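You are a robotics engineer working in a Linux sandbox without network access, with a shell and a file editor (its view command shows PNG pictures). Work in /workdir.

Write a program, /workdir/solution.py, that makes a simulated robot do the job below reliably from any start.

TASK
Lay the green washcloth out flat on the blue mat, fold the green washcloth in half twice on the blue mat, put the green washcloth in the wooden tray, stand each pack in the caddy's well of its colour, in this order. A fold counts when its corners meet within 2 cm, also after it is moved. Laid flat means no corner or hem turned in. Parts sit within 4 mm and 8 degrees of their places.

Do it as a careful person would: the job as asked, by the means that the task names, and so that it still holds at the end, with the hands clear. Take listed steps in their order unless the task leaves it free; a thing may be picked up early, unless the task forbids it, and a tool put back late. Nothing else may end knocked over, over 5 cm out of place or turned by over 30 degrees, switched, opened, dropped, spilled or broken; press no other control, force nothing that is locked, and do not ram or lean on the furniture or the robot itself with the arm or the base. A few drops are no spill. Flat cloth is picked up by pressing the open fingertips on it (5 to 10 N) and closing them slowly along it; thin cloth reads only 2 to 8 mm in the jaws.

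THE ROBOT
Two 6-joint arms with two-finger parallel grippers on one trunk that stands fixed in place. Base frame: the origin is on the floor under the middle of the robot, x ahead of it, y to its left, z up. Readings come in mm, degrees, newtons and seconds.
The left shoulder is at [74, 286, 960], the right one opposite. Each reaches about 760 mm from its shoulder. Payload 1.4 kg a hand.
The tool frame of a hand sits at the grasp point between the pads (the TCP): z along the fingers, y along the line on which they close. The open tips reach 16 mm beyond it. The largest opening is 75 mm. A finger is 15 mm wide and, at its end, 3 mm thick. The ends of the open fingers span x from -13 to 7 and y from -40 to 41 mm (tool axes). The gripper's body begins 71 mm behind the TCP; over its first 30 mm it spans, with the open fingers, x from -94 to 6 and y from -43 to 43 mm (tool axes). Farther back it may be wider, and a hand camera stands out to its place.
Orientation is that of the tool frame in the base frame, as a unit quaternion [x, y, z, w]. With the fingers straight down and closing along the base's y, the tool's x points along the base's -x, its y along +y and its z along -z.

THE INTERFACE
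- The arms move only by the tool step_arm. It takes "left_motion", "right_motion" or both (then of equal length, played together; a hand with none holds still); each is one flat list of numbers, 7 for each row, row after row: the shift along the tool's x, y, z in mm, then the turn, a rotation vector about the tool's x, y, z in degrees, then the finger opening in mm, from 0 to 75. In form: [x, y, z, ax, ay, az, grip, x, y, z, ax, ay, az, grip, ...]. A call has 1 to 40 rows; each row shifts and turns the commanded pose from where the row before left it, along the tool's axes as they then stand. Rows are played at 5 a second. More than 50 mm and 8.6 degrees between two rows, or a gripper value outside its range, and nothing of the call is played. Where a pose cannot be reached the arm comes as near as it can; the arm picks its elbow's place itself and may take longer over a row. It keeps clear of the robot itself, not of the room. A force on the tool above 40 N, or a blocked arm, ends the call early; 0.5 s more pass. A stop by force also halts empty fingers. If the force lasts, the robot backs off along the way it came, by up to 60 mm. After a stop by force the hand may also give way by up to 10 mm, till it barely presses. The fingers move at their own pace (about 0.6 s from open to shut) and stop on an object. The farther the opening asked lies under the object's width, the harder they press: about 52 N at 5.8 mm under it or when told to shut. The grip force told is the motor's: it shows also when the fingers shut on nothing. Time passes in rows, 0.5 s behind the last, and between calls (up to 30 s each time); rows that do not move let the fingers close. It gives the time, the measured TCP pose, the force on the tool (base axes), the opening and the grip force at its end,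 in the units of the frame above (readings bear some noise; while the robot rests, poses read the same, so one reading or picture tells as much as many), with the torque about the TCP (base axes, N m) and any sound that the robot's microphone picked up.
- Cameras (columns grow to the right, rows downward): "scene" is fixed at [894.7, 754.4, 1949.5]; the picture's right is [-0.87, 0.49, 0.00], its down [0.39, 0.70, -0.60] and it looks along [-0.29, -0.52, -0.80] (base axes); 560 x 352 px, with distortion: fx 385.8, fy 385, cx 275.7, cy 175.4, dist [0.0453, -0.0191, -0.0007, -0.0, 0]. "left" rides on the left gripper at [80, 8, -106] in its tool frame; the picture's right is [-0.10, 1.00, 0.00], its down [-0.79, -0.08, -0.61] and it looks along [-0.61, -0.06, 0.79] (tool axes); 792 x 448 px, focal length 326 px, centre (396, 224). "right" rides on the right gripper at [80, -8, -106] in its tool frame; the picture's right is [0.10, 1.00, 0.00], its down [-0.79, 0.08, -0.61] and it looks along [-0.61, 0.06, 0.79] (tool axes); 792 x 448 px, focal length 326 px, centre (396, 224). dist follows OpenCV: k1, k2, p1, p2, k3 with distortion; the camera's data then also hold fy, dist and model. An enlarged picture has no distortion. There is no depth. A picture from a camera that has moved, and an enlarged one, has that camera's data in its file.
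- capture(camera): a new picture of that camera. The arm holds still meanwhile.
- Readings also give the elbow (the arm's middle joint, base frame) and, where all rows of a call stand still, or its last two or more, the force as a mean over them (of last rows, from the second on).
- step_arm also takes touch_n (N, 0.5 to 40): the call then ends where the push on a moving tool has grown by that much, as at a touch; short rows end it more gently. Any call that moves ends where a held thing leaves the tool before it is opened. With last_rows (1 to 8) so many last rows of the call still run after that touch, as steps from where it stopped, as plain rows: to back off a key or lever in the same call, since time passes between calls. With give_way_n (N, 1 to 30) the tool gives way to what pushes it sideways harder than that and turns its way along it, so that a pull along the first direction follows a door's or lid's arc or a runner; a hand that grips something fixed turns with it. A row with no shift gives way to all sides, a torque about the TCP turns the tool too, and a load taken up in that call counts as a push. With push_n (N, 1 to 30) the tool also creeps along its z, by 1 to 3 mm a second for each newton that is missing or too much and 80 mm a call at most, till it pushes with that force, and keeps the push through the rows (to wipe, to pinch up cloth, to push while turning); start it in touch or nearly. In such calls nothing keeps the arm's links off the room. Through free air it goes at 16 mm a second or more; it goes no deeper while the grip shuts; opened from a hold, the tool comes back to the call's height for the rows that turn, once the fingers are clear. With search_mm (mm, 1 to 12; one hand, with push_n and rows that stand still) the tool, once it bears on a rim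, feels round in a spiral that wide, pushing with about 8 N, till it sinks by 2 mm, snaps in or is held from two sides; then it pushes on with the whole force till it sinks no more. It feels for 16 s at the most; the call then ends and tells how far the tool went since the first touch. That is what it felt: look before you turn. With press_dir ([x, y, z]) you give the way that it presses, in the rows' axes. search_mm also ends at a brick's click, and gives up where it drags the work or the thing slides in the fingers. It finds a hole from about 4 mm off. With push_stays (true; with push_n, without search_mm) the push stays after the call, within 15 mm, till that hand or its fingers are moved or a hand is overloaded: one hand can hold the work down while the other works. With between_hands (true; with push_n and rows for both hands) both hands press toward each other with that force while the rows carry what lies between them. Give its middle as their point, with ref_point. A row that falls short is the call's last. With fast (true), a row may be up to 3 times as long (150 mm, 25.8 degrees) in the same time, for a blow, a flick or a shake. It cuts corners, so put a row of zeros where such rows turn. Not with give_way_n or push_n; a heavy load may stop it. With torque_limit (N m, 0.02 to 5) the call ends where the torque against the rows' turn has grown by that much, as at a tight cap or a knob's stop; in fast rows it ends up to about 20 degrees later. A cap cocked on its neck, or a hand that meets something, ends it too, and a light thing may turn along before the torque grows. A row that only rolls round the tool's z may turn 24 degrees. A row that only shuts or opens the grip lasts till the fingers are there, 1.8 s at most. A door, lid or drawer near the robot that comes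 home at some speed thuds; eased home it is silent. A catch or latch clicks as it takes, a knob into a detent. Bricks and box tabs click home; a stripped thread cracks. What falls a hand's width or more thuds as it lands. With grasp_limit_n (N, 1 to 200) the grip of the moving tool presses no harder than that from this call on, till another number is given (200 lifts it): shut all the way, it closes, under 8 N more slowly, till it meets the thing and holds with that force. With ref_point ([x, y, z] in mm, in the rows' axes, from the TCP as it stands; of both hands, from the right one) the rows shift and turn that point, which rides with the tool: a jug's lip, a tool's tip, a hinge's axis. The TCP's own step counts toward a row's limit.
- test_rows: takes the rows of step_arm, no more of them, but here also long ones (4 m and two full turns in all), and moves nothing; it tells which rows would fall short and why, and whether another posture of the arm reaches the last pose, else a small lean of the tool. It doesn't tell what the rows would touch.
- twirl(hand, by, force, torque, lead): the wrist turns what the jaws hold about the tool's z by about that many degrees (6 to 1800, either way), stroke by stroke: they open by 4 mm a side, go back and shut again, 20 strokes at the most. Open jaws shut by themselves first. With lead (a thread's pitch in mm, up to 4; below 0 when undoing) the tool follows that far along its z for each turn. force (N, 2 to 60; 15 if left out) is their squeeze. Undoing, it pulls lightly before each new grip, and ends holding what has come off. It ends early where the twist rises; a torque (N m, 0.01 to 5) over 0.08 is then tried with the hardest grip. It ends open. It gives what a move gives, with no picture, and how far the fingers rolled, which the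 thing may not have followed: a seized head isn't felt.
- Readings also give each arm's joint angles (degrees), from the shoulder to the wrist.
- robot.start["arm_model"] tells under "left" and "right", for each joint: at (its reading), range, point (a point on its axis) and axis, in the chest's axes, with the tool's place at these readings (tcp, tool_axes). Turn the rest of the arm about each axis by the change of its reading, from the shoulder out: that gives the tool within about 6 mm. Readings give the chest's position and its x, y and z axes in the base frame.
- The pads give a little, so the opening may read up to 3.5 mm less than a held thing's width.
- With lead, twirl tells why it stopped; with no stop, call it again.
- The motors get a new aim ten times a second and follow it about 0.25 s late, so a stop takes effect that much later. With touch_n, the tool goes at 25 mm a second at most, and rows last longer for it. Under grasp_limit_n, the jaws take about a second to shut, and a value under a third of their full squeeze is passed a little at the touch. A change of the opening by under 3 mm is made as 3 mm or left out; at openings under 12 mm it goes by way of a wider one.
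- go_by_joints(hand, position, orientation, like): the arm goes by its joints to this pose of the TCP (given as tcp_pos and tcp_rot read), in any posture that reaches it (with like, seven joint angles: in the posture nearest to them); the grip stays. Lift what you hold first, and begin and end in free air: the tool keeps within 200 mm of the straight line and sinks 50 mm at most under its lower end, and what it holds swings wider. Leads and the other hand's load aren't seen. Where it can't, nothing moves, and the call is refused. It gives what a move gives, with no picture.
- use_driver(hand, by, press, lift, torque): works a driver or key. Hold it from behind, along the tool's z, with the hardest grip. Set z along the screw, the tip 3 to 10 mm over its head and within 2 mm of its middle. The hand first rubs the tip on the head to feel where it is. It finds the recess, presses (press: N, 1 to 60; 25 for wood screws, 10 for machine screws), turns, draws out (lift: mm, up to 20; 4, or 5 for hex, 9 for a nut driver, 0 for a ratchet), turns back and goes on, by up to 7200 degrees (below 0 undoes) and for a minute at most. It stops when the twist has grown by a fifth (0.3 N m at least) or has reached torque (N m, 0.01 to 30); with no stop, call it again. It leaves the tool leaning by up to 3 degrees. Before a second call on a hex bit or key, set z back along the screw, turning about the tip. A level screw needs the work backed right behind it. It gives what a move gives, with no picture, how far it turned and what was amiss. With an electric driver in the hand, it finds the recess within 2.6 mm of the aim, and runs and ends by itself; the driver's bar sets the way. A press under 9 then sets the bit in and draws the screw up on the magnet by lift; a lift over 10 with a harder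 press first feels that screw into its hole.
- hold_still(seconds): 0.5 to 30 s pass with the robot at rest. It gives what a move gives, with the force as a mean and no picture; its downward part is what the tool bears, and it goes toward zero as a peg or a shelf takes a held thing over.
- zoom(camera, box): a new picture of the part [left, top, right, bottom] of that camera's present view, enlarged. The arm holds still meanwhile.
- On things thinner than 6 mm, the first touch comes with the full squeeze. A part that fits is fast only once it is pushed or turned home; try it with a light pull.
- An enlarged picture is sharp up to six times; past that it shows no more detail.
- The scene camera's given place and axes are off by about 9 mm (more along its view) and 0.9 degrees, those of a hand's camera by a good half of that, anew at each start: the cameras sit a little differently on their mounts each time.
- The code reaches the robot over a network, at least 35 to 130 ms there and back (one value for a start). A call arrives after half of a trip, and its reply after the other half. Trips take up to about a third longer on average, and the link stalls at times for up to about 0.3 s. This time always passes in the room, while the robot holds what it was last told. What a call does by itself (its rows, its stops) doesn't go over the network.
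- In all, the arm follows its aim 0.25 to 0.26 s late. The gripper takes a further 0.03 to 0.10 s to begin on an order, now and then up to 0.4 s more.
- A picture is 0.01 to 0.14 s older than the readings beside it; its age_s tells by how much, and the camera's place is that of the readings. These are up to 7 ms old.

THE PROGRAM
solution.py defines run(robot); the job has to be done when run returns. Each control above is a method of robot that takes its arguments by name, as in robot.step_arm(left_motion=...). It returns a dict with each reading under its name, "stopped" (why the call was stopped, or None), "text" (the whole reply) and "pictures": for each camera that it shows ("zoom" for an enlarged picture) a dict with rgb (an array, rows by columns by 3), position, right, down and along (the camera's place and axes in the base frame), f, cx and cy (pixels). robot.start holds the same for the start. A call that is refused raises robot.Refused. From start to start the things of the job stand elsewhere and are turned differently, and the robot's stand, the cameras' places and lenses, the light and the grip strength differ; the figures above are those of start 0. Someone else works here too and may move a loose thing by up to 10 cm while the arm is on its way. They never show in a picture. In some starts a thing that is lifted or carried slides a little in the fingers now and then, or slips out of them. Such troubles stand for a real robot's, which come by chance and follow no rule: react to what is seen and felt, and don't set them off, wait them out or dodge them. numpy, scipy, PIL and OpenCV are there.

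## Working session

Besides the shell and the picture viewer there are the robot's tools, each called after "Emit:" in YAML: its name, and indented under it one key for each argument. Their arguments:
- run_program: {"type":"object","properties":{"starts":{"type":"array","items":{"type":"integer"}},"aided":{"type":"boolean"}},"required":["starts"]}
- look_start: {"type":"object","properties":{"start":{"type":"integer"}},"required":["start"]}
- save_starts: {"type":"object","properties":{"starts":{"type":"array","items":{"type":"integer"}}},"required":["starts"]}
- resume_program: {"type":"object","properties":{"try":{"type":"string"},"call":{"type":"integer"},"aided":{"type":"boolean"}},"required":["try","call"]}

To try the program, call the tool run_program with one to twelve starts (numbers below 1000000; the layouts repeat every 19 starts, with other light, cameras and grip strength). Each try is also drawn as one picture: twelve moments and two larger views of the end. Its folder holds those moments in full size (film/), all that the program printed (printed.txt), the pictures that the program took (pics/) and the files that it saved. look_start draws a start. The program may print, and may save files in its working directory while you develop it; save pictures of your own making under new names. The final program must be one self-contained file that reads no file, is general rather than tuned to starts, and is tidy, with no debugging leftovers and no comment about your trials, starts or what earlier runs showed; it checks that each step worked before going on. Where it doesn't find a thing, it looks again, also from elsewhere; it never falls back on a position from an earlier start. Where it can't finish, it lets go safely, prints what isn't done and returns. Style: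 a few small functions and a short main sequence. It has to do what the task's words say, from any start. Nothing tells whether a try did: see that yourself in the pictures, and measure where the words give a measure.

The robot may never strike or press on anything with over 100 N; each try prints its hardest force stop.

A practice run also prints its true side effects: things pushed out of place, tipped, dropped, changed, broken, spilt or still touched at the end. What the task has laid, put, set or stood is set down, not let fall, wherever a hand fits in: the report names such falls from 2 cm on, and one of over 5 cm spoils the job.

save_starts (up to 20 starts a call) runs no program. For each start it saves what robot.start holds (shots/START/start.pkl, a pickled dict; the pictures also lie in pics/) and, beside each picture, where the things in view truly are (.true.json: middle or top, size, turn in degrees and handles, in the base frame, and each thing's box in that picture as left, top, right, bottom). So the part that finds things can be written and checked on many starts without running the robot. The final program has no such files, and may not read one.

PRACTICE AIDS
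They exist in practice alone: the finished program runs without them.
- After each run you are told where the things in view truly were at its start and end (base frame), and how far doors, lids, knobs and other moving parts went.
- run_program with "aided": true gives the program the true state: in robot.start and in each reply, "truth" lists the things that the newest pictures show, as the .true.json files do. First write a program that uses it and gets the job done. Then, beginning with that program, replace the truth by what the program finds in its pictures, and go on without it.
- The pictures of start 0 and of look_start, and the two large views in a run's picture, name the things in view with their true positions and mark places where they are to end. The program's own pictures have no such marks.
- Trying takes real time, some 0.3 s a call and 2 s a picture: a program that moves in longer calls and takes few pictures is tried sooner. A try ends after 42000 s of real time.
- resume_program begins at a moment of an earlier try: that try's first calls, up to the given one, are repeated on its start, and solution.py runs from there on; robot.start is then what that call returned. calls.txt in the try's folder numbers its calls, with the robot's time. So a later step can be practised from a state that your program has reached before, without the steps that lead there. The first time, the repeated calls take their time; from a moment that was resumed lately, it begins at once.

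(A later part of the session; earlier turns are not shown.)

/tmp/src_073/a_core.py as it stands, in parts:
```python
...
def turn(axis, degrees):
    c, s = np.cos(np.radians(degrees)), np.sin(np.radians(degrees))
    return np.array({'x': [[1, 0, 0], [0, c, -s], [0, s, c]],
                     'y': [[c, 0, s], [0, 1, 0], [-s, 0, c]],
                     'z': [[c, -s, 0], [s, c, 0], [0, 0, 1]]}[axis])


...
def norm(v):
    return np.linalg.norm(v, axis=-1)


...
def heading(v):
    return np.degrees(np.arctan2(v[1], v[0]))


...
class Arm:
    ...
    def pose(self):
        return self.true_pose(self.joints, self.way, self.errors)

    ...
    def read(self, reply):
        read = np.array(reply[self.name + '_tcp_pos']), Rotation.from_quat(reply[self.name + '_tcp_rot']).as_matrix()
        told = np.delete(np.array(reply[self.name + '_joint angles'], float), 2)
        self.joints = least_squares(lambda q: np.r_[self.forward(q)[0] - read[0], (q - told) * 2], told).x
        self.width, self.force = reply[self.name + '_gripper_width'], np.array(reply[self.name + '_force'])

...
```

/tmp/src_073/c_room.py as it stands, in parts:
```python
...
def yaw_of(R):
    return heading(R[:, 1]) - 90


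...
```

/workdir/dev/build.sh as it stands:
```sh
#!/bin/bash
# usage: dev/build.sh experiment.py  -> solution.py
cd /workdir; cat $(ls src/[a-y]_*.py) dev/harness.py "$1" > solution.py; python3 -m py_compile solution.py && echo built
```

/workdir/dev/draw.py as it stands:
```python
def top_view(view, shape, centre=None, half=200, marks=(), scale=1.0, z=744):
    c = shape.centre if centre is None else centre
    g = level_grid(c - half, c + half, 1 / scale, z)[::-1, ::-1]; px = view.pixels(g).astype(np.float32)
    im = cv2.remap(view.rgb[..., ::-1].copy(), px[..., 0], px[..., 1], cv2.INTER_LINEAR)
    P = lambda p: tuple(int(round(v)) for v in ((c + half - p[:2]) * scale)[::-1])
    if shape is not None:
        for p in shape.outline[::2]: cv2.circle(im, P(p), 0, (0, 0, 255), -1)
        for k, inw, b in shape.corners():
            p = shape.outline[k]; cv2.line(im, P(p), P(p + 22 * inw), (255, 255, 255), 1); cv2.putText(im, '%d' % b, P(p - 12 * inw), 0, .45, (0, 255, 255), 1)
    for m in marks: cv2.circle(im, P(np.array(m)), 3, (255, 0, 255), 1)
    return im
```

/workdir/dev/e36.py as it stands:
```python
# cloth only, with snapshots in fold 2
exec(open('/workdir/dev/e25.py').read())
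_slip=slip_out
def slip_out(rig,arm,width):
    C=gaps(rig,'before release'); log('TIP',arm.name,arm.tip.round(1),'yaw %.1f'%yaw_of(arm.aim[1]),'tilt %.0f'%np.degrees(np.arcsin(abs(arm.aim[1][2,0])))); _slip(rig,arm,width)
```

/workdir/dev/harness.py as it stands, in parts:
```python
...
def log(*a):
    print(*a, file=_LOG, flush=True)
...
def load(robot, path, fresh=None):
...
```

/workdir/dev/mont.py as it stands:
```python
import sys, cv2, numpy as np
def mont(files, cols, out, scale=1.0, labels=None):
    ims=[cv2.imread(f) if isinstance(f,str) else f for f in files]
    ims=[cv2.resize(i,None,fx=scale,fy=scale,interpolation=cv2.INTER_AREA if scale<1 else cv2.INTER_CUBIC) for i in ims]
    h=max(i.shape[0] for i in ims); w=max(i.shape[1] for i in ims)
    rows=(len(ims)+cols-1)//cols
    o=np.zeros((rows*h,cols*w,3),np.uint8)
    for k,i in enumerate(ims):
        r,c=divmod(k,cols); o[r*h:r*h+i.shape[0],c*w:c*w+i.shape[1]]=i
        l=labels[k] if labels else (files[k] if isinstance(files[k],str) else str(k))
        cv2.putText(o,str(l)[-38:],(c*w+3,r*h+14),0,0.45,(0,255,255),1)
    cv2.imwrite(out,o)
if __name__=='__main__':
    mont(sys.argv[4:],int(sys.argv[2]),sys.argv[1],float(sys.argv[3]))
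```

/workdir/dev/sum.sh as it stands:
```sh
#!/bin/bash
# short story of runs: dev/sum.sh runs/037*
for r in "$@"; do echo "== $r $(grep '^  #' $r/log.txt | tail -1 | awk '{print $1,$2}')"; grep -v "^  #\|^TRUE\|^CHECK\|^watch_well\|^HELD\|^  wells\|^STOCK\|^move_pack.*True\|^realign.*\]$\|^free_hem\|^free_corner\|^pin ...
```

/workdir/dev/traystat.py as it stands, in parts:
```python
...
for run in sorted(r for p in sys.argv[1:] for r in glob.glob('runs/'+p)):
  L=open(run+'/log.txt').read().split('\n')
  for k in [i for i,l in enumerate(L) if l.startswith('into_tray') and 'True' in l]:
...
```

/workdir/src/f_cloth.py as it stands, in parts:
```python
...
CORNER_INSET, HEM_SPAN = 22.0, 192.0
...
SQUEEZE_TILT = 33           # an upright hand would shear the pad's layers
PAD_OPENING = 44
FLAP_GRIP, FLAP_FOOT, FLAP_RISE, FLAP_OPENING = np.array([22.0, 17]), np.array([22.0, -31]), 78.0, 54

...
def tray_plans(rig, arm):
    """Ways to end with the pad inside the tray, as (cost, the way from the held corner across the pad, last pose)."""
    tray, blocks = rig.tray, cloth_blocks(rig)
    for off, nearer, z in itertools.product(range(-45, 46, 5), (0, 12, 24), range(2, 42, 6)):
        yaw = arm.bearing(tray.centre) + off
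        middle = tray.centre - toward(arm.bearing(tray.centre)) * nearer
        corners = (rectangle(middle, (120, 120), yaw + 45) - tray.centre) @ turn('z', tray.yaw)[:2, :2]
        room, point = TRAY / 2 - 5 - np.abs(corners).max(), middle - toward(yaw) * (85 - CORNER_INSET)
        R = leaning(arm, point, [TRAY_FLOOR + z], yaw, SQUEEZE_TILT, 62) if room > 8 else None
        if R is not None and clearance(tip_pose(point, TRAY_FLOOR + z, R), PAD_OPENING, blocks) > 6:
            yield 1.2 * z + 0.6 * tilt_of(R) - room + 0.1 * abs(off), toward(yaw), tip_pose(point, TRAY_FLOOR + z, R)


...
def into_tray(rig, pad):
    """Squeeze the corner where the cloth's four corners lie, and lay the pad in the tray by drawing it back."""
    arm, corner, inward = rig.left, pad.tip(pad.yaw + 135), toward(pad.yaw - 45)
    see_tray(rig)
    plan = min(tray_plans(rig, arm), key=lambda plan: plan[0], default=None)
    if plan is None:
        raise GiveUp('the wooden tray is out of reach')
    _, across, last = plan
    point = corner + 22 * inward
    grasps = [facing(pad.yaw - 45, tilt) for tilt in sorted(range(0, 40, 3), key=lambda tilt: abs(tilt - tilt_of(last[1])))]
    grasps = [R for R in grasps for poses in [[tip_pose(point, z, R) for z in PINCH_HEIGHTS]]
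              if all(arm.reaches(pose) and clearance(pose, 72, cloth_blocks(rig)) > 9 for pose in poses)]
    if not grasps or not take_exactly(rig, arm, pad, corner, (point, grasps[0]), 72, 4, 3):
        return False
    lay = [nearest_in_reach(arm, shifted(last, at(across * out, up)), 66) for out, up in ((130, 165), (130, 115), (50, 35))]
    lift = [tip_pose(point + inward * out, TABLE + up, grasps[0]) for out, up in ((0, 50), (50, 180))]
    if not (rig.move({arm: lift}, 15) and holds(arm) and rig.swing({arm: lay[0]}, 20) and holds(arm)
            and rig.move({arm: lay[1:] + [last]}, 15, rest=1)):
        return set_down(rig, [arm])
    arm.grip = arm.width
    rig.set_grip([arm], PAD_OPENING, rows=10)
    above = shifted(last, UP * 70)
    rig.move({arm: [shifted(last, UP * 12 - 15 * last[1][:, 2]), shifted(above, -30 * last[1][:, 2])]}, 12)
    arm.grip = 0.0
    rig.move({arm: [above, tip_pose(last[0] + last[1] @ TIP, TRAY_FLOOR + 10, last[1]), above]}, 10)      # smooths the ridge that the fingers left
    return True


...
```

```bash
cd /workdir; W=110 dev/sum.sh runs/075_start7 runs/075_start12 | cut -c1-120
```

```text
== runs/075_start7 #444 t=1052.7
JOB {'limit': 1300, 'cycles': 3, 'mat': [[-90, 25], [-45, 25], [0, 25], [45, 25], [90, 25]], 'tray': [[-110, 3
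CYCLE 0
SEE 1 S([479.3, 337.3] [203.6, 222.9] yaw 9.9 a 0.51 u 0) v1 lack 56.2 fill 0.726 [761.0, 745.0, 745.0, 745.0]
drag (left ([478.0, 245.7] R(-67,0)) 50 ([529.6, -56.6, 784.8] R(-83,36))) -> True
SEE 2 S([532.3, 96.5] [280.9, 258.5] yaw -37.7 a 0.86 u 0) v2 lack 76.8 fill 0.761 [744.0, 744.0, 758.0, 745.0
take_hem (-33.60 1) -> True
SEE 3 S([473.5, 2.7] [258.9, 259.5] yaw -0.9 a 0.99 u 0) v3 lack 12.7 fill 0.948 [744.0, 744.0, 744.0, 744.0] 
take_hem (-0.94 1) -> True
    fold_once D(4,129|749) C(-0,121|747) B(-0,-132|744) A(-4,-117|749)
SEE 4 S([424.6, 14.2] [131.6, 266.9] yaw -1.8 a 0.52 u 0) v1 lack 9.5 fill 0.948 [749.0, 747.0, 744.0, 749.0] 
TIP left [375.  116.4 755.9] yaw -2.1 tilt 0
    fold_again D(5,9|750) C(-0,-1|747) B(-3,-11|772) A(-2,2|762)
SEE 5 S([414.4, 77.5] [131.2, 134.2] yaw -2.8 a 0.26 u 0) v2 lack 5.5 fill 0.947 [750.0, 747.0, 772.0, 762.0] 
    into_tray D(4,9|748) C(-5,-17|748) B(1,1|781) A(-0,7|764)
SEE 6 S([714.7, 333.8] [152.0, 136.6] yaw 11.4 a 0.26 u 0) v2 lack 19.8 fill 0.823 [748.0, 748.0, 781.0, 764.0
NOVIEW tray -110
NOVIEW tray -70
NOVIEW tray 110
CYCLE 1
SEE 7 S([724.3, 337.0] [168.0, 142.8] yaw 11.0 a 0.30 u 0) v2 lack 22.7 fill 0.817 [748.0, 748.0, 781.0, 765.0
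drag (left ([674.3, 305.7] R(41,42)) 24 ([380.8, -5.9, 784.0] R(30,0))) -> True
SEE 8 S([741.0, 338.8] [169.2, 145.2] yaw 10.5 a 0.30 u 0) v2 lack 22.5 fill 0.794 [748.0, 748.0, 783.0, 768.0
drag (left ([695.6, 302.5] R(26,42)) 24 ([410.8, -35.9, 784.0] R(19,0))) -> True
SEE 9 S([507.0, 57.7] [269.0, 139.2] yaw 18.8 a 0.55 u 0) v3 lack 12.3 fill 0.941 [754.0, 747.0, 744.0, 749.0]
pinch ({left:([394.6, 64.6] R(-26,0))}) -> False
set_down ((left)) -> False
drag (left ([394.6, 64.6] R(-26,0)) 24 ([380.8, -65.9, 784.0] R(19,0))) -> False
SEE 10 S([503.5, 58.2] [265.6, 140.0] yaw 19.7 a 0.54 u 0) v2 lack 11.1 fill 0.935 [754.0, 747.0, 744.0, 750.0
pinch ({right:([394.3, 64.7] R(-25,0))}) -> False
set_down ((right)) -> False
drag (right ([394.3, 64.7] R(-25,0)) 24 ([380.8, -65.9, 784.0] R(20,0))) -> False
SEE 11 S([501.4, 58.5] [264.5, 140.2] yaw 19.1 a 0.54 u 0) v2 lack 11.0 fill 0.933 [754.0, 747.0, 744.0, 752.0
drag (left ([392.7, 67.2] R(-26,0)) 24 ([420.8, 394.1, 784.0] R(-71,0))) -> True
SEE 12 S([459.7, 263.2] [215.6, 262.8] yaw -20.9 a 0.54 u 0) v2 lack 139.4 fill 0.619 [743.0, 747.0, 743.0, 74
drag (right ([334.4, 189.2] R(25,24)) 50 ([558.6, -12.0, 785.3] R(70,24))) -> True
SEE 13 S([468.4, 102.9] [164.0, 336.0] yaw 22.9 a 0.50 u 0) v3 lack 114.3 fill 0.587 [743.0, 751.0, 751.0, 760
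drag (right ([405.7, 96.4] R(37,12)) 50 ([614.3, -126.7, 785.3] R(7,24))) -> True
SEE 14 S([642.2, -91.9] [292.9, 166.0] yaw -23.9 a 0.48 u 0) v2 lack 99.2 fill 0.636 [744.0, 780.0, 748.0, 760
drag (left ([513.8, -83.5] R(14,42)) 50 ([420.8, 394.1, 784.0] R(-31,0))) -> True
SEE 15 S([491.2, 277.5] [202.1, 296.1] yaw 2.6 a 0.50 u 0) v3 lack 103.0 fill 0.544 [766.0, 749.0, 751.0, 750.
drag (right ([408.7, 248.5] R(44,42)) 50 ([500.8, -95.9, 784.0] R(89,0))) -> True
SEE 16 S([473.3, 22.7] [176.2, 327.9] yaw 2.5 a 0.50 u 0) v2 lack 104.5 fill 0.556 [744.0, 745.0, 744.0, 745.0
drag (left ([407.7, 8.4] R(1,0)) 50 ([380.8, -65.9, 784.0] R(44,0))) -> True
SEE 17 S([487.2, 6.2] [208.4, 273.1] yaw -10.8 a 0.52 u 0) v2 lack 98.8 fill 0.591 [763.0, 746.0, 744.0, 744.0
drag (left ([503.5, 85.1] R(51,0)) 50 ([420.8, 394.1, 784.0] R(-264,0))) -> True
SEE 18 S([455.9, 311.7] [213.6, 275.1] yaw 25.7 a 0.60 u 0) v2 lack 99.6 fill 0.660 [749.0, 743.0, 760.0, 743.
take_hem (23.16 1) -> True
set_down ((left right)) -> False
SEE 19 S([532.4, -86.4] [184.1, 335.9] yaw -41.1 a 0.51 u 0) v2 lack 116.6 fill 0.536 [763.0, 744.0, 746.0, 74
drag (left ([629.7, 13.5] R(-4,42)) 50 ([420.8, 394.1, 784.0] R(41,0))) -> True
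SEE 20 S([475.4, 271.0] [175.1, 335.1] yaw 18.4 a 0.49 u 0) v3 lack 101.2 fill 0.540 [764.0, 743.0, 746.0, 742
RuntimeError: time limit
== runs/075_start12 #429 t=1049.8
JOB {'limit': 1300, 'cycles': 3, 'mat': [[-90, 25], [-45, 25], [0, 25], [45, 25], [90, 25]], 'tray': [[-110, 3
CYCLE 0
SEE 1 S([384.7, 303.9] [203.2, 206.4] yaw 14.2 a 0.44 u 0) v2 lack 71.7 fill 0.672 [752.0, 743.0, 756.0, 749.0
drag (left ([430.9, 223.8] R(-24,0)) 50 ([534.9, -70.6, 784.8] R(-68,36))) -> True
SEE 2 S([500.4, 83.6] [262.5, 257.6] yaw -29.7 a 0.75 u 0) v3 lack 88.9 fill 0.718 [744.0, 745.0, 751.0, 744.0
take_hem (-28.42 1) -> True
SEE 3 S([414.0, -23.2] [261.3, 256.4] yaw 1.4 a 1.00 u 0) v3 lack 8.8 fill 0.967 [753.0, 745.0, 744.0, 744.0] 
take_hem (1.39 1) -> True
fold_once  -> False
    fold_once D(-123,126|752) C(129,126|745) B(125,-132|744) A(-130,-120|744)
SEE 4 S([417.8, -17.8] [260.3, 257.6] yaw 0.1 a 1.00 u 0) v3 lack 8.0 fill 0.963 [752.0, 745.0, 744.0, 744.0] 
take_hem (0.10 1) -> True
    fold_once D(10,128|752) C(1,123|745) B(-4,-134|744) A(-7,-117|749)
SEE 5 S([373.8, -8.3] [134.1, 265.0] yaw -1.7 a 0.52 u 0) v3 lack 9.0 fill 0.943 [752.0, 745.0, 744.0, 749.0] 
TIP left [324.5  94.3 760.1] yaw -0.9 tilt 0
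    fold_again D(10,14|754) C(-3,7|745) B(-6,-15|778) A(-1,-6|761)
SEE 6 S([355.5, 70.7] [134.1, 141.5] yaw -21.8 a 0.28 u 0) v2 lack 14.8 fill 0.938 [754.0, 745.0, 778.0, 761.0
NOVIEW mat 45
    into_tray D(-11,4|772) C(-14,8|751) B(14,-10|769) A(12,-2|769)
SEE 7 S([719.2, 282.0] [176.2, 143.9] yaw -19.6 a 0.31 u 0) v2 lack 41.8 fill 0.778 [772.0, 751.0, 769.0, 769.
SEE 8 S([726.7, 281.2] [191.2, 150.7] yaw -18.5 a 0.34 u 0) v2 lack 45.4 fill 0.767 [772.0, 751.0, 769.0, 769.
drag (left ([641.4, 261.4] R(8,27)) 50 ([328.4, -19.4, 784.0] R(37,0))) -> True
SEE 9 S([352.8, 25.2] [181.7, 137.2] yaw -12.8 a 0.27 u 0) v2 lack 75.4 fill 0.692 [779.0, 746.0, 776.0, 778.0
drag (left ([411.3, -40.6] R(-59,6)) 50 ([619.3, 43.0, 784.8] R(-14,36))) -> True
SEE 10 S([584.8, -2.4] [184.0, 164.7] yaw 44.6 a 0.37 u 0) v2 lack 40.0 fill 0.781 [750.0, 745.0, 753.0, 760.0
pinch ({right:([502.1, -9.6] R(-0,12))}) -> False
set_down ((right)) -> False
drag (right ([502.1, -9.6] R(-0,12)) 24 ([328.4, -109.4, 784.0] R(23,0))) -> False
SEE 11 S([582.4, -0.9] [181.9, 167.0] yaw 44.5 a 0.37 u 0) v1 lack 37.7 fill 0.783 [750.0, 745.0, 753.0, 760.0
pinch ({right:([501.3, -8.6] R(-0,12))}) -> False
set_down ((right)) -> False
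drag (right ([501.3, -8.6] R(-0,12)) 24 ([328.4, -109.4, 784.0] R(23,0))) -> False
SEE 12 S([582.3, -0.1] [182.0, 166.1] yaw 44.8 a 0.37 u 0) v1 lack 35.8 fill 0.786 [750.0, 745.0, 753.0, 760.0
pinch ({left:([500.0, -7.5] R(-0,18))}) -> False
set_down ((left)) -> False
drag (left ([500.0, -7.5] R(-0,18)) 24 ([328.4, -109.4, 784.0] R(23,0))) -> False
SEE 13 S([584.4, -3.9] [182.4, 166.8] yaw 43.8 a 0.37 u 0) v1 lack 40.2 fill 0.779 [750.0, 745.0, 753.0, 760.0
drag (right ([488.0, -9.2] R(6,9)) 50 ([328.4, -79.4, 784.0] R(16,0))) -> True
SEE 14 S([436.8, -58.3] [163.4, 246.2] yaw -42.1 a 0.43 u 0) v3 lack 88.8 fill 0.691 [744.0, 743.0, 744.0, 744
pinch ({right:([529.8, -18.8] R(13,15))}) -> False
set_down ((right)) -> False
drag (right ([529.8, -18.8] R(13,15)) 50 ([619.4, 36.0, 784.5] R(27,39))) -> False
SEE 15 S([438.4, -60.4] [247.1, 161.0] yaw 41.9 a 0.43 u 0) v3 lack 80.2 fill 0.697 [744.0, 743.0, 744.0, 744.
drag (right ([537.5, -29.3] R(10,18)) 50 ([619.6, 7.3, 784.8] R(20,36))) -> True
SEE 16 S([534.1, -34.5] [258.9, 173.2] yaw 38.2 a 0.46 u 0) v2 lack 92.5 fill 0.655 [744.0, 743.0, 760.0, 745.
drag (right ([405.3, -49.4] R(-6,0)) 50 ([328.4, -109.4, 784.0] R(20,0))) -> True
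SEE 17 S([389.6, -102.1] [177.2, 156.5] yaw 42.2 a 0.29 u 0) v2 lack 64.5 fill 0.681 [744.0, 763.0, 746.0, 752
drag (right ([462.9, -81.0] R(4,0)) 50 ([591.3, 6.8, 785.1] R(28,30))) -> True
SEE 18 S([517.2, -55.0] [150.4, 275.6] yaw -38.3 a 0.44 u 0) v2 lack 57.4 fill 0.684 [743.0, 744.0, 756.0, 766
drag (right ([400.5, -111.9] R(2,0)) 50 ([328.4, -109.4, 784.0] R(16,0))) -> True
SEE 19 S([433.1, -80.5] [149.0, 270.3] yaw -42.2 a 0.44 u 0) v2 lack 56.8 fill 0.701 [744.0, 744.0, 749.0, 756
drag (right ([532.8, -14.4] R(13,18)) 50 ([591.4, 35.5, 785.0] R(36,33))) -> True
SEE 20 S([565.0, -2.2] [155.6, 245.3] yaw -27.4 a 0.45 u 0) v1 lack 47.3 fill 0.763 [744.0, 743.0, 745.0, 770.
RuntimeError: time limit
  #277 t=553.4 rt=4.4 step_arm 3  stopped in row 3 (right hand): the held thing left the tool; the commanded pose is now
```

```bash
cd /workdir; python3 dev/foldstat.py '075*'; python3 dev/relstat.py '075*' | cut -c1-200; python3 dev/mont.py /tmp/m.png 5 0.68 runs/075_start7/t_0[5-9].png runs/075_start7/t_1[2-6].png runs/075_start12/t_0[6-9].png runs/075_start12/t_14.png
```

```text
075_start0   f1 L(  5, -5) R( -3, 14) | 2-1(  6,  2) 3-4( -4,  2) 4-1(  5,  2) sp  6 | tray 21 dz 16
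075_start12  f1 L(  9,  5) R( -4, 17) | 2-1( 13,  7) 3-4(  5,  9) 4-1( -3,-22) sp 33 | tray 33 dz 21
075_start4   f1 L( -4, -2) R( -3, 14) | 2-1( -4,  0) 3-4(  6, 18) 4-1( -5,-15) sp 19 | tray 22 dz 15
075_start7   f1 L(  4,  8) R( -4, 15) | 2-1(  5, 10) 3-4(  1, 13) 4-1( -3,-10) sp 22 | tray 28 dz 33
mean [  3.4   1.6  -3.6  14.9   5.    4.8   2.   10.5  -1.5 -11.2  20. ]
sd   [4.6 5.3 0.4 1.2 6.  4.  3.9 5.9 3.8 8.8 9.5]
075_start0  r t19 w6.1 n2 seen-L1 (  1,  0) tip-L1 ( 32,-27) z20 L3-tip (-30, 15)  9 L4-tip (-14, -9)  2 rel ( -7, -7) 2-1 (  6,  2) 3-1 (  1,  4) 4-1 (  5,  2) z4 28
075_start12 l t0  w6.3 n3 seen-L1 ( -8,-28) tip-L1 (  6,-53) z20 L3-tip (-15, 20) 14 L4-tip (-15,  1)  2 rel (  2,  2) 2-1 ( 13,  6) 3-1 (  1,-13) 4-1 ( -4,-22) z4 38
075_start4  l t0  w4.2 n2 seen-L1 (  6,  2) tip-L1 ( 21,-28) z18 L3-tip (-16, 15) 12 L4-tip (-15,  9)  7 rel ( -2,  0) 2-1 ( -4,  0) 3-1 (  1,  3) 4-1 ( -5,-15) z4 22
075_start7  l t0  w6.5 n3 seen-L1 (  8, 10) tip-L1 ( 17,-21) z16 L3-tip (-12, 19) 18 L4-tip (-16,  1)  5 rel ( -2,  1) 2-1 (  6,  9) 3-1 ( -1,  3) 4-1 ( -3,-10) z4 32
mean [  1.7  -4.   18.8 -32.2  -2.2  -1.1   0.6  -0.8  -1.7 -11.4]
sd   [ 6.4 14.6  9.2 12.1  3.1  3.6  1.   7.   3.8  8.6]
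```

View /tmp/m.png

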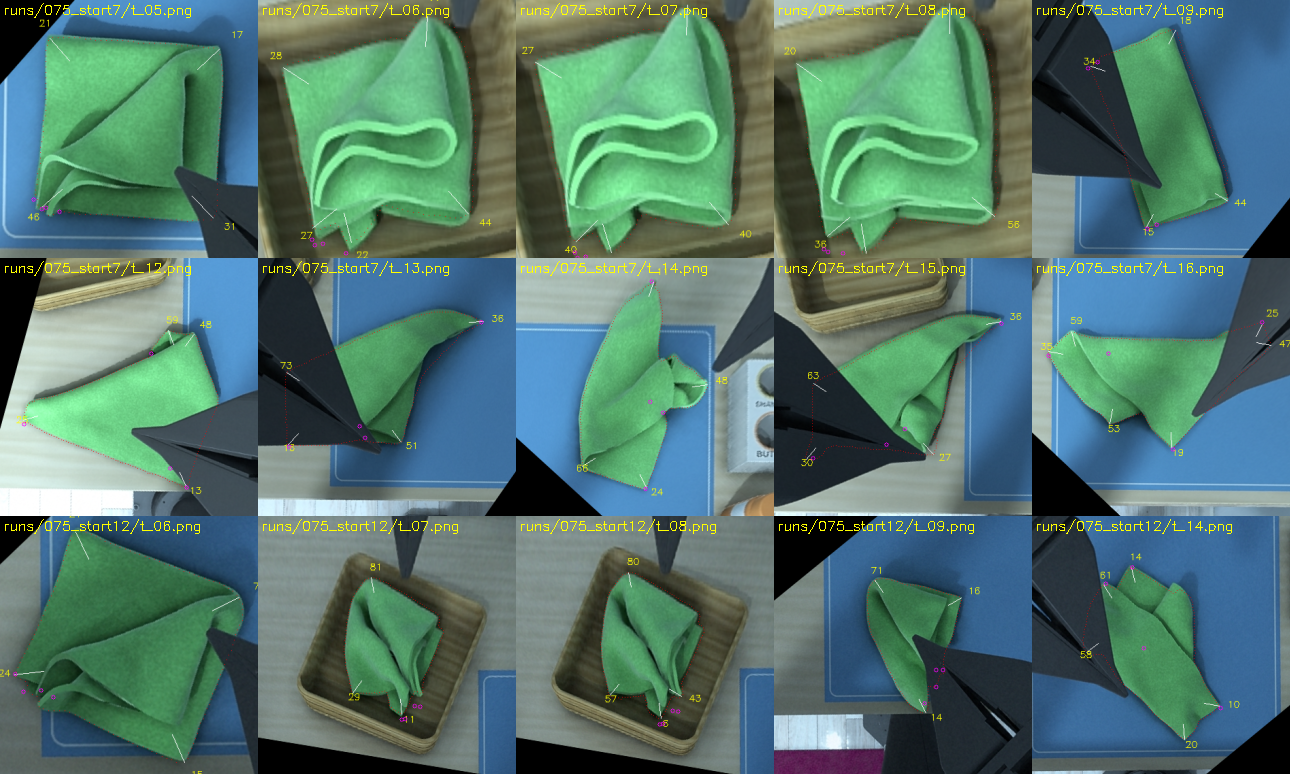

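```bash
cd /workdir
cat > dev/pads.py <<'E'
# montage of pad / tray top views: pads.py out kind glob...
import sys,glob,re,cv2,numpy as np
out,kind=sys.argv[1:3]; ims=[]
for run in sorted(r for p in sys.argv[3:] for r in glob.glob('runs/'+p)):
    L=open(run+'/log.txt').read().split('\n')
    for k,l in enumerate(L):
        if l.startswith(kind) and '-> True' in l:
            s=next((x for x in L[k:] if x.startswith('SEE')),None)
            if not s: continue
            im=cv2.imread(run+'/t_%02d.png'%int(s.split()[1])); im=cv2.resize(im,(200,200),interpolation=cv2.INTER_AREA)
            cv2.putText(im,run[5:].replace('start','')+' #'+s.split()[1]+' sp'+s.split()[-1],(2,12),0,.42,(255,255,255),1); ims.append(im)
n=8 if len(ims)>12 else 6; ims+=[ims[0]*0]*(-len(ims)%n)
cv2.imwrite(out,np.vstack([np.hstack(ims[i:i+n]) for i in range(0,len(ims),n)]))
E
python3 dev/pads.py /tmp/a.png fold_again '064*' '068*'; python3 dev/pads.py /tmp/b.png into_tray '064*' '068*'; python3 -c "
import cv2,numpy as np
a,b=cv2.imread('/tmp/a.png'),cv2.imread('/tmp/b.png'); cv2.imwrite('/tmp/m.png',np.vstack([a,b]))"
```

```text
(no output)
```

View /tmp/m.png

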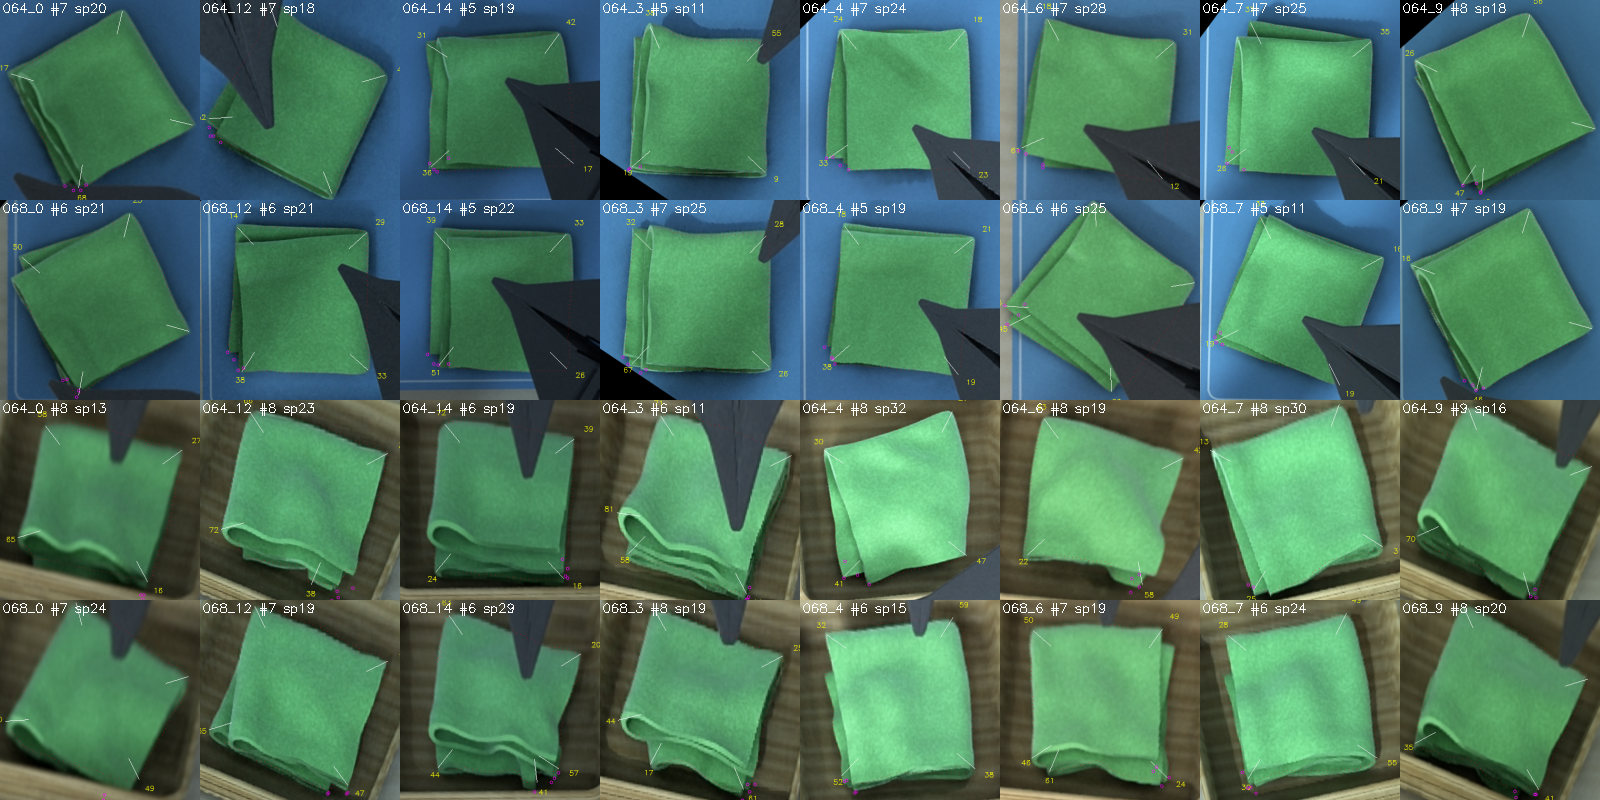

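```bash
cd /workdir; grep -h "^M " runs/072*/log.txt; grep -B3 -A0 "^pinch" runs/075_start7/log.txt | grep -A1 -B2 "674.3\|695.6\|394.6\|392.7" | grep -o "#[0-9]* .*step_arm [0-9]*\| F\[.*\] w[0-9.]*\|^pinch.*" | paste -sd' ' | cut -c1-900; python3 - <<'E'
import pickle,glob,cv2,numpy as np
rows=[]
for f in ['runs/075_start0/set_01.pkl','runs/075_start4/set_01.pkl','runs/075_start4/set_02.pkl','runs/075_start0/set_02.pkl']:
    d=pickle.load(open(f,'rb')); r=[]
    for v in d['views']:
        im=cv2.imdecode(v['rgb'],1); loc=(d['C']-v['place'])@v['axes']; px=loc[:,:2]/loc[:,2:]*v['focal']+v['centre']
        for p in px: cv2.circle(im,tuple(p.round().astype(int)),5,(255,0,255),1)
        c=px.mean(0).astype(int); im=cv2.copyMakeBorder(im,200,200,200,200,0)[c[1]+50:c[1]+350,c[0]+45:c[0]+355].copy()
        cv2.putText(im,'%s %d %d'%(d['kind'],v['az'],np.linalg.norm(loc[0])),(3,15),0,.5,(0,255,255),1); r.append(im)
    r+=[np.zeros((300,310,3),np.uint8)]*(5-len(r)); rows.append(np.hstack(r))
cv2.imwrite('/tmp/m.png',np.vstack(rows))
E
```

```text
M 18 34 w 2.9 2.9 z [64.  7.  4.  7.] d [ 32.  35. 230. 214.]
M 24 34 w 4.8 4.8 z [77.  7.  4.  4.] d [ 36.  42. 224. 194.]
M 30 36 w 5.4 5.1 z [87.  7.  4.  4.] d [ 36.  41. 222. 172.]
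M 36 40 w 5.4 5.4 z [103.  61.   4.   4.] d [ 31.  38. 195. 148.]
M 44 46 w 6.1 6.4 z [104.  77.   4.   5.] d [ 35.  43. 179. 109.]
M 24 22 w 2.9 2.9 z [103.   9.   4.   4.] d [  4.  27. 205. 134.]
M 30 26 w 2.2 2.2 z [55.  8.  4.  4.] d [ 10.  31. 209. 139.]
#189 t=348.1 rt=77.7 step_arm 13  F[0.5, 0.0, 6.8] w1.9 #190 t=349.5 rt=5.5 step_arm 4  F[0.6, -0.3, 1.9] w1.9 pinch ({left:([674.3, 305.7] R(41,42))}) -> True #207 t=384.4 rt=23.6 step_arm 13  F[0.7, -0.6, 6.4] w2.2 #208 t=385.8 rt=4.4 step_arm 4  F[-3.1, -0.4, 1.7] w2.2 pinch ({left:([695.6, 302.5] R(26,42))}) -> True #228 t=434.3 rt=23.0 step_arm 13  F[-0.1, -0.6, 9.0] w0.0 #229 t=435.5 rt=2.9 step_arm 3  F[1.0, 0.5, -0.2] w0.0 pinch ({left:([394.6, 64.6] R(-26,0))}) -> False #262 t=520.8 rt=37.7 step_arm 13  F[-0.8, 0.3, 7.6] w3.2 #263 t=522.0 rt=5.1 step_arm 3  F[1.9, -0.7, -0.3] w3.2 pinch ({left:([392.7, 67.2] R(-26,0))}) -> True
```

View /tmp/m.png

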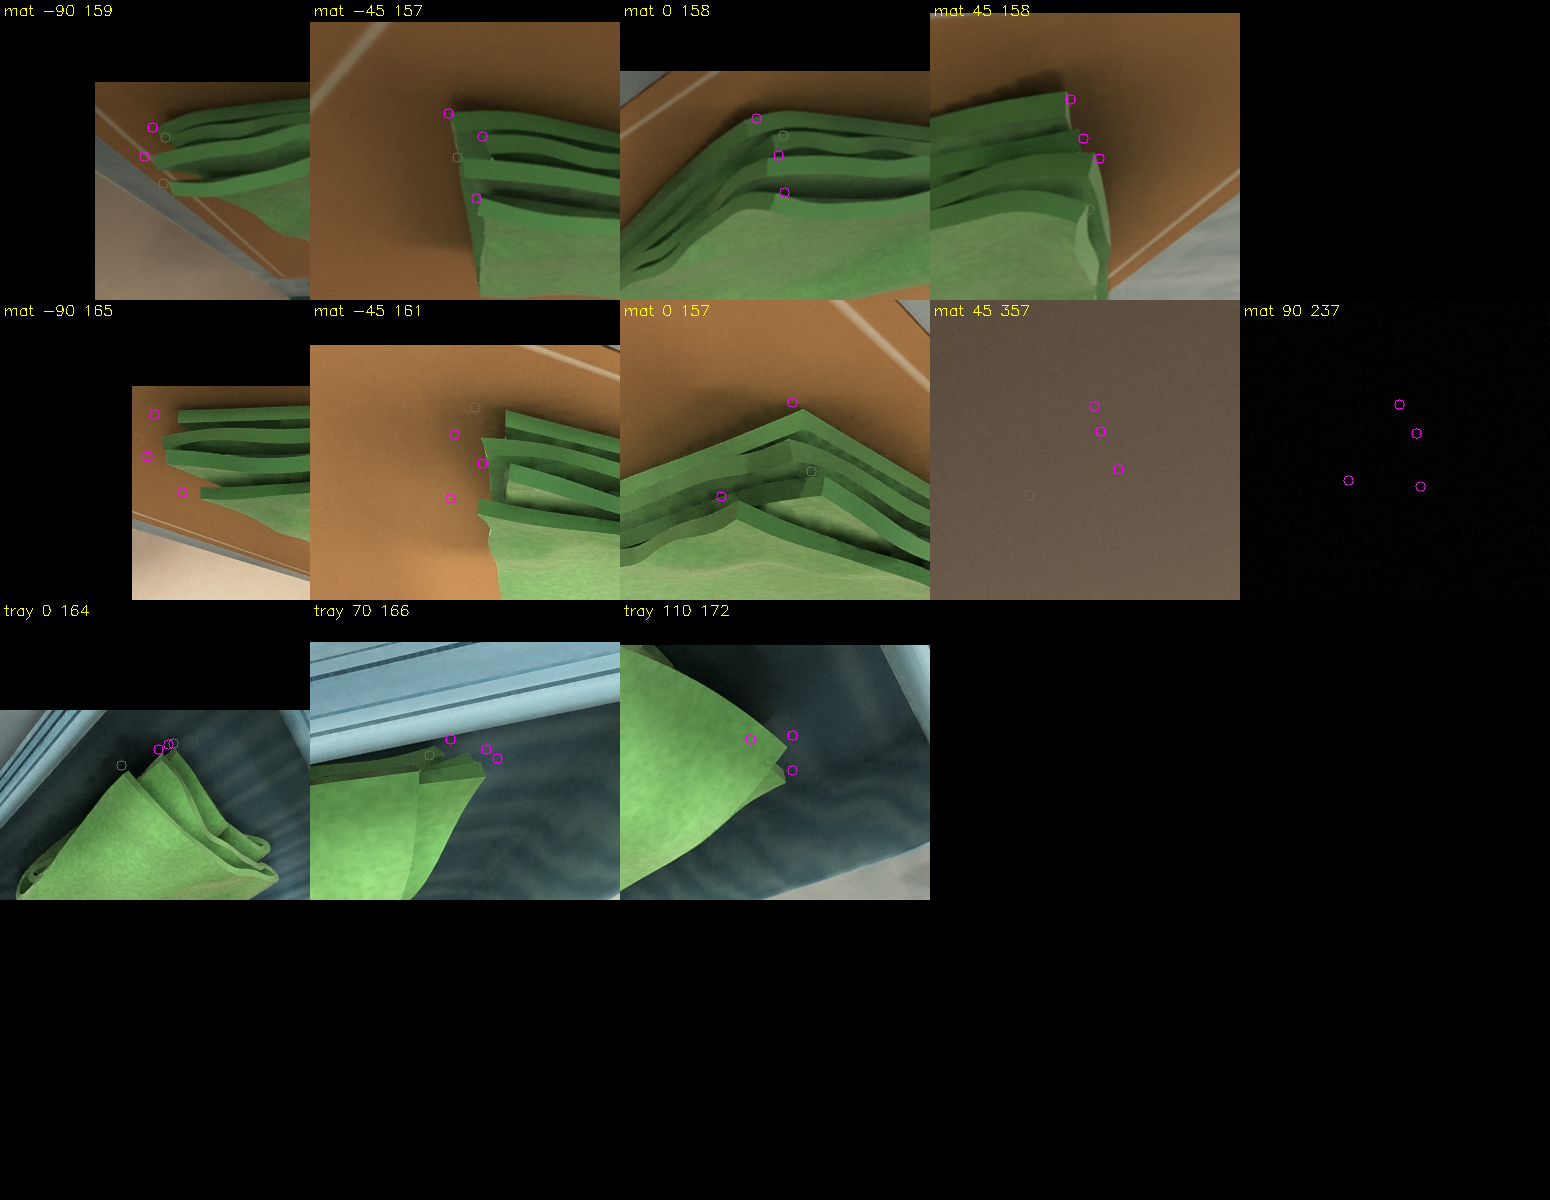

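```bash
cd /workdir; cat > dev/endstat.py <<'E'
# pad and tray corner offsets in the pad's own axes (x away from the open edge, y toward the ends), layers L1..L4
exec(open('/workdir/dev/lib.py').read())
import re
T=lambda l:np.array(eval(re.search(r'\[\[.*?\]\]',l)[0]),float); mid=lambda l:np.array(re.search(r'mid \[(.*?)\]',l)[1].split(),float)
sp=lambda P:max(norm(x-y) for x in P for y in P); f=lambda v:'(%3.0f,%3.0f)'%tuple(v); rows=[]; quiet='-q' in sys.argv
def own(C,m): return (C[:,:2]-C[:,:2].mean(0))@turn('z',heading(m[:2]-C[:,:2].mean(0))+45)[:2,:2]
def three(P): return np.r_[P[1]-P[0],P[2]-P[3],(P[2]+P[3]-P[0]-P[1])/2]
for run in sorted(r for p in sys.argv[1:] for r in glob.glob('runs/'+p)):
  L=open(run+'/log.txt').read().split('\n')
  for k in [i for i,l in enumerate(L) if l.startswith('into_tray') and 'True' in l]:
    j=max(i for i in range(k) if L[i].startswith('CHECKPOINT into_tray'))
    lb=[l for l in L[:j] if l.startswith('TRUE')][-1]; le=[l for l in L[k:] if l.startswith('TRUE')][0]; B,E=T(lb),T(le); o=np.argsort(B[:,2]); b,e=own(B[o],mid(lb)),own(E[o],mid(le))
    rows.append((b,e))
    if not quiet: print(run[5:].ljust(11),'pad 2-1,3-4,flap',*map(f,three(b).reshape(3,2)),'sp %2.0f'%sp(b),'| tray',*map(f,three(e).reshape(3,2)),'sp %2.0f'%sp(e))
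B,E=(np.array([three(r[i]) for r in rows]) for i in (0,1))
for n,X in (('pad',B),('tray',E),('change',E-B)): print(n.ljust(6),'mean',X.mean(0).round(1),'sd',X.std(0).round(1))
print('slope',np.round([np.polyfit(B[:,i],E[:,i],1)[0] for i in range(6)],2),'r',np.round([np.corrcoef(B[:,i],E[:,i])[0,1] for i in range(6)],2))
P=np.array([r[1] for r in rows]); s=np.array([sp(p) for p in P]); print('tray spreads',np.sort(s).round().astype(int),'ok %.2f'%np.mean(s<=20))
Q=P.copy(); Q[:,2:]-=E.mean(0)[4:]; print('flap nulled ',np.sort([sp(p) for p in Q]).round().astype(int))
print('all nulled  ',np.sort([sp(p) for p in P-P.mean(0)]).round().astype(int))
E
python3 dev/endstat.py '068*'; python3 dev/endstat.py -q '064*';  python3 dev/endstat.py -q '052*'
```

```text
068_start0  pad 2-1,3-4,flap (  1,  4) ( -5,  4) (-17, -5) sp 21 | tray ( -2,  5) ( -1,  0) (-22, -1) sp 24
068_start12 pad 2-1,3-4,flap (  7,  6) ( -2,  5) (-12,-10) sp 21 | tray ( -1, -1) (  1,  1) (-17, -6) sp 19
068_start14 pad 2-1,3-4,flap (  9,  6) ( -1, 10) ( -5,-12) sp 22 | tray ( 18, 23) (  2,  5) ( -5, -3) sp 29
068_start3  pad 2-1,3-4,flap (  7,  5) ( -3,  5) (-10,-17) sp 25 | tray (  5, 10) ( -7, -2) ( -2,-12) sp 19
068_start4  pad 2-1,3-4,flap ( 10,  9) ( -6, -4) ( -7, -5) sp 19 | tray ( -1,  2) ( -1,  1) (-12, -8) sp 15
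068_start6  pad 2-1,3-4,flap (-14,  4) (-12, 15) ( 13,  7) sp 25 | tray (-15,  5) ( -6, 18) (  2,  2) sp 19
068_start7  pad 2-1,3-4,flap (  4,  9) (-10,  1) (  3,  1) sp 11 | tray (-16, -3) ( -7, -4) (-11, -6) sp 24
068_start9  pad 2-1,3-4,flap (  7,  5) (  1,  7) (-10, -7) sp 19 | tray (  3, -5) (  1,  0) (-17, -8) sp 20
pad    mean [ 3.9  6.1 -4.6  5.4 -5.7 -6. ] sd [7.2 1.9 4.2 5.2 8.8 7. ]
tray   mean [ -1.    4.4  -2.3   2.4 -10.5  -5.3] sd [10.3  8.2  3.5  6.2  7.7  4.2]
change mean [-4.9 -1.7  2.3 -3.  -4.8  0.7] sd [7.9 8.7 2.8 4.  6.  5.3]
slope [ 0.9 -0.8  0.6  0.9  0.7  0.4] r [ 0.6 -0.2  0.8  0.8  0.8  0.7]
tray spreads [15 19 19 19 20 24 24 29] ok 0.50
flap nulled  [ 4  7  9 14 15 16 24 29]
all nulled   [ 4  8 11 14 14 16 23 27]
pad    mean [ 0.6  0.1 -0.3  8.4  1.3 -0.3] sd [ 4.3  3.6  5.6 11.8  8.7  9.3]
tray   mean [-2.   1.5  1.   6.4 -4.7 -0.8] sd [ 5.9  7.9  6.6 11.4  8.5  6.6]
change mean [-2.5  1.5  1.3 -2.  -5.9 -0.5] sd [2.6 7.4 2.  1.6 6.1 4.6]
slope [1.3 0.8 1.1 1.  0.7 0.6] r [0.9 0.4 1.  1.  0.8 0.9]
tray spreads [11 13 16 19 19 23 30 32] ok 0.62
flap nulled  [12 13 19 20 20 21 26 28]
all nulled   [10 12 16 17 18 19 25 31]
pad    mean [ 9.5  2.4  9.2 11.2  1.1  4.2] sd [1.8 1.1 1.3 2.5 2.3 3.6]
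tray   mean [ 0.9 -5.6 11.3  6.7 -3.1  6.8] sd [9.5 8.4 2.1 2.3 3.1 5.2]
change mean [-8.5 -8.   2.1 -4.6 -4.1  2.6] sd [11.2  8.   0.9  1.   2.1  4.3]
slope [-4.7  3.3  1.5  0.9  1.   0.9] r [-0.9  0.5  1.   0.9  0.7  0.6]
tray spreads [12 19 21 22] ok 0.50
flap nulled  [11 15 18 24]
all nulled   [ 6 11 15 19]
```

```bash
cd /workdir
python3 - <<'E'
def sub(path,a,b):
    s=open(path).read(); assert s.count(a)==1,(path,a); open(path,'w').write(s.replace(a,b))
F='/workdir/src/f_cloth.py'
sub(F,"np.array([22.0, 17]), np.array([22.0, -31])","np.array([34.0, 17]), np.array([41.0, -28])")
sub(F,"PAD_OPENING = 44","PAD_INSET, PAD_OPENING = 22.0, 44")
sub(F,"point = corner + 22 * inward","point = corner + PAD_INSET * inward")
sub(F,"(85 - CORNER_INSET)","(85 - PAD_INSET)")
E
cat > dev/e41.py <<'E'
# cloth only, snapshots in fold 2 and at each stage of the tray step; JOB = {'exec': ...}
exec(open('/workdir/dev/e40.py').read())
_into=into_tray
def into_tray(rig,pad):
    arm=rig.left; mv,sg,order,state=rig.move,rig.set_grip,[],[0]
    def snap(tag):
        rig.robot.capture(camera='scene'); C=np.array(rig.robot.truth['green washcloth']['own_corners'],float); C[:,:2]+=rig.off
        if not order: order.extend(np.argsort(C[:,2]))
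        P=(C[order]-arm.tip)@turn('z',yaw_of(arm.pose[1])); log('ST',tag,'w%.1f F%.1f'%(arm.width,arm.force[2]),P.round().astype(int).tolist())
    global work_jaws
    wj=work_jaws
    def work_jaws(rig,arms,width,rows,still=None):
        if width==0: snap('pressed')
        r=wj(rig,arms,width,rows,still)
        if width==0: snap('shut'); state[0]=1
        return r
    def move(routes,*a,**k):
        r=mv(routes,*a,**k)
        if state[0]:
            state[0]+=1
            if state[0] in (3,4,5): snap({3:'lifted',4:'laid',5:'away'}[state[0]])
        return r
    def set_grip(arms,width,*a,**k):
        r=sg(arms,width,*a,**k)
        if state[0]==4: snap('open')
        return r
    rig.move,rig.set_grip=move,set_grip
    _save=globals()['save']
    def save_(r,*a,**k):
        del rig.move,rig.set_grip; _save(r,*a,**k); rig.move,rig.set_grip=move,set_grip
    globals()['save']=save_
    try: return _into(rig,pad)
    finally: del rig.move,rig.set_grip; work_jaws=wj; globals()['save']=_save
_lay=lay_flat; LAYS=[0]
def lay_flat(rig):
    LAYS[0]+=1
    if LAYS[0]>J.get('lays',2): raise RuntimeError('enough lays')
    return _lay(rig)
E
python3 - <<'E'
import json
J=lambda e:dict(limit=700,cycles=1,exec=e,lays=2)
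json.dump([J('PAD_INSET=%d'%i) for i in (22,30)*4],open('/workdir/dev/queue.json','w'))
E
dev/build.sh dev/e41.py
```

```text
built
```

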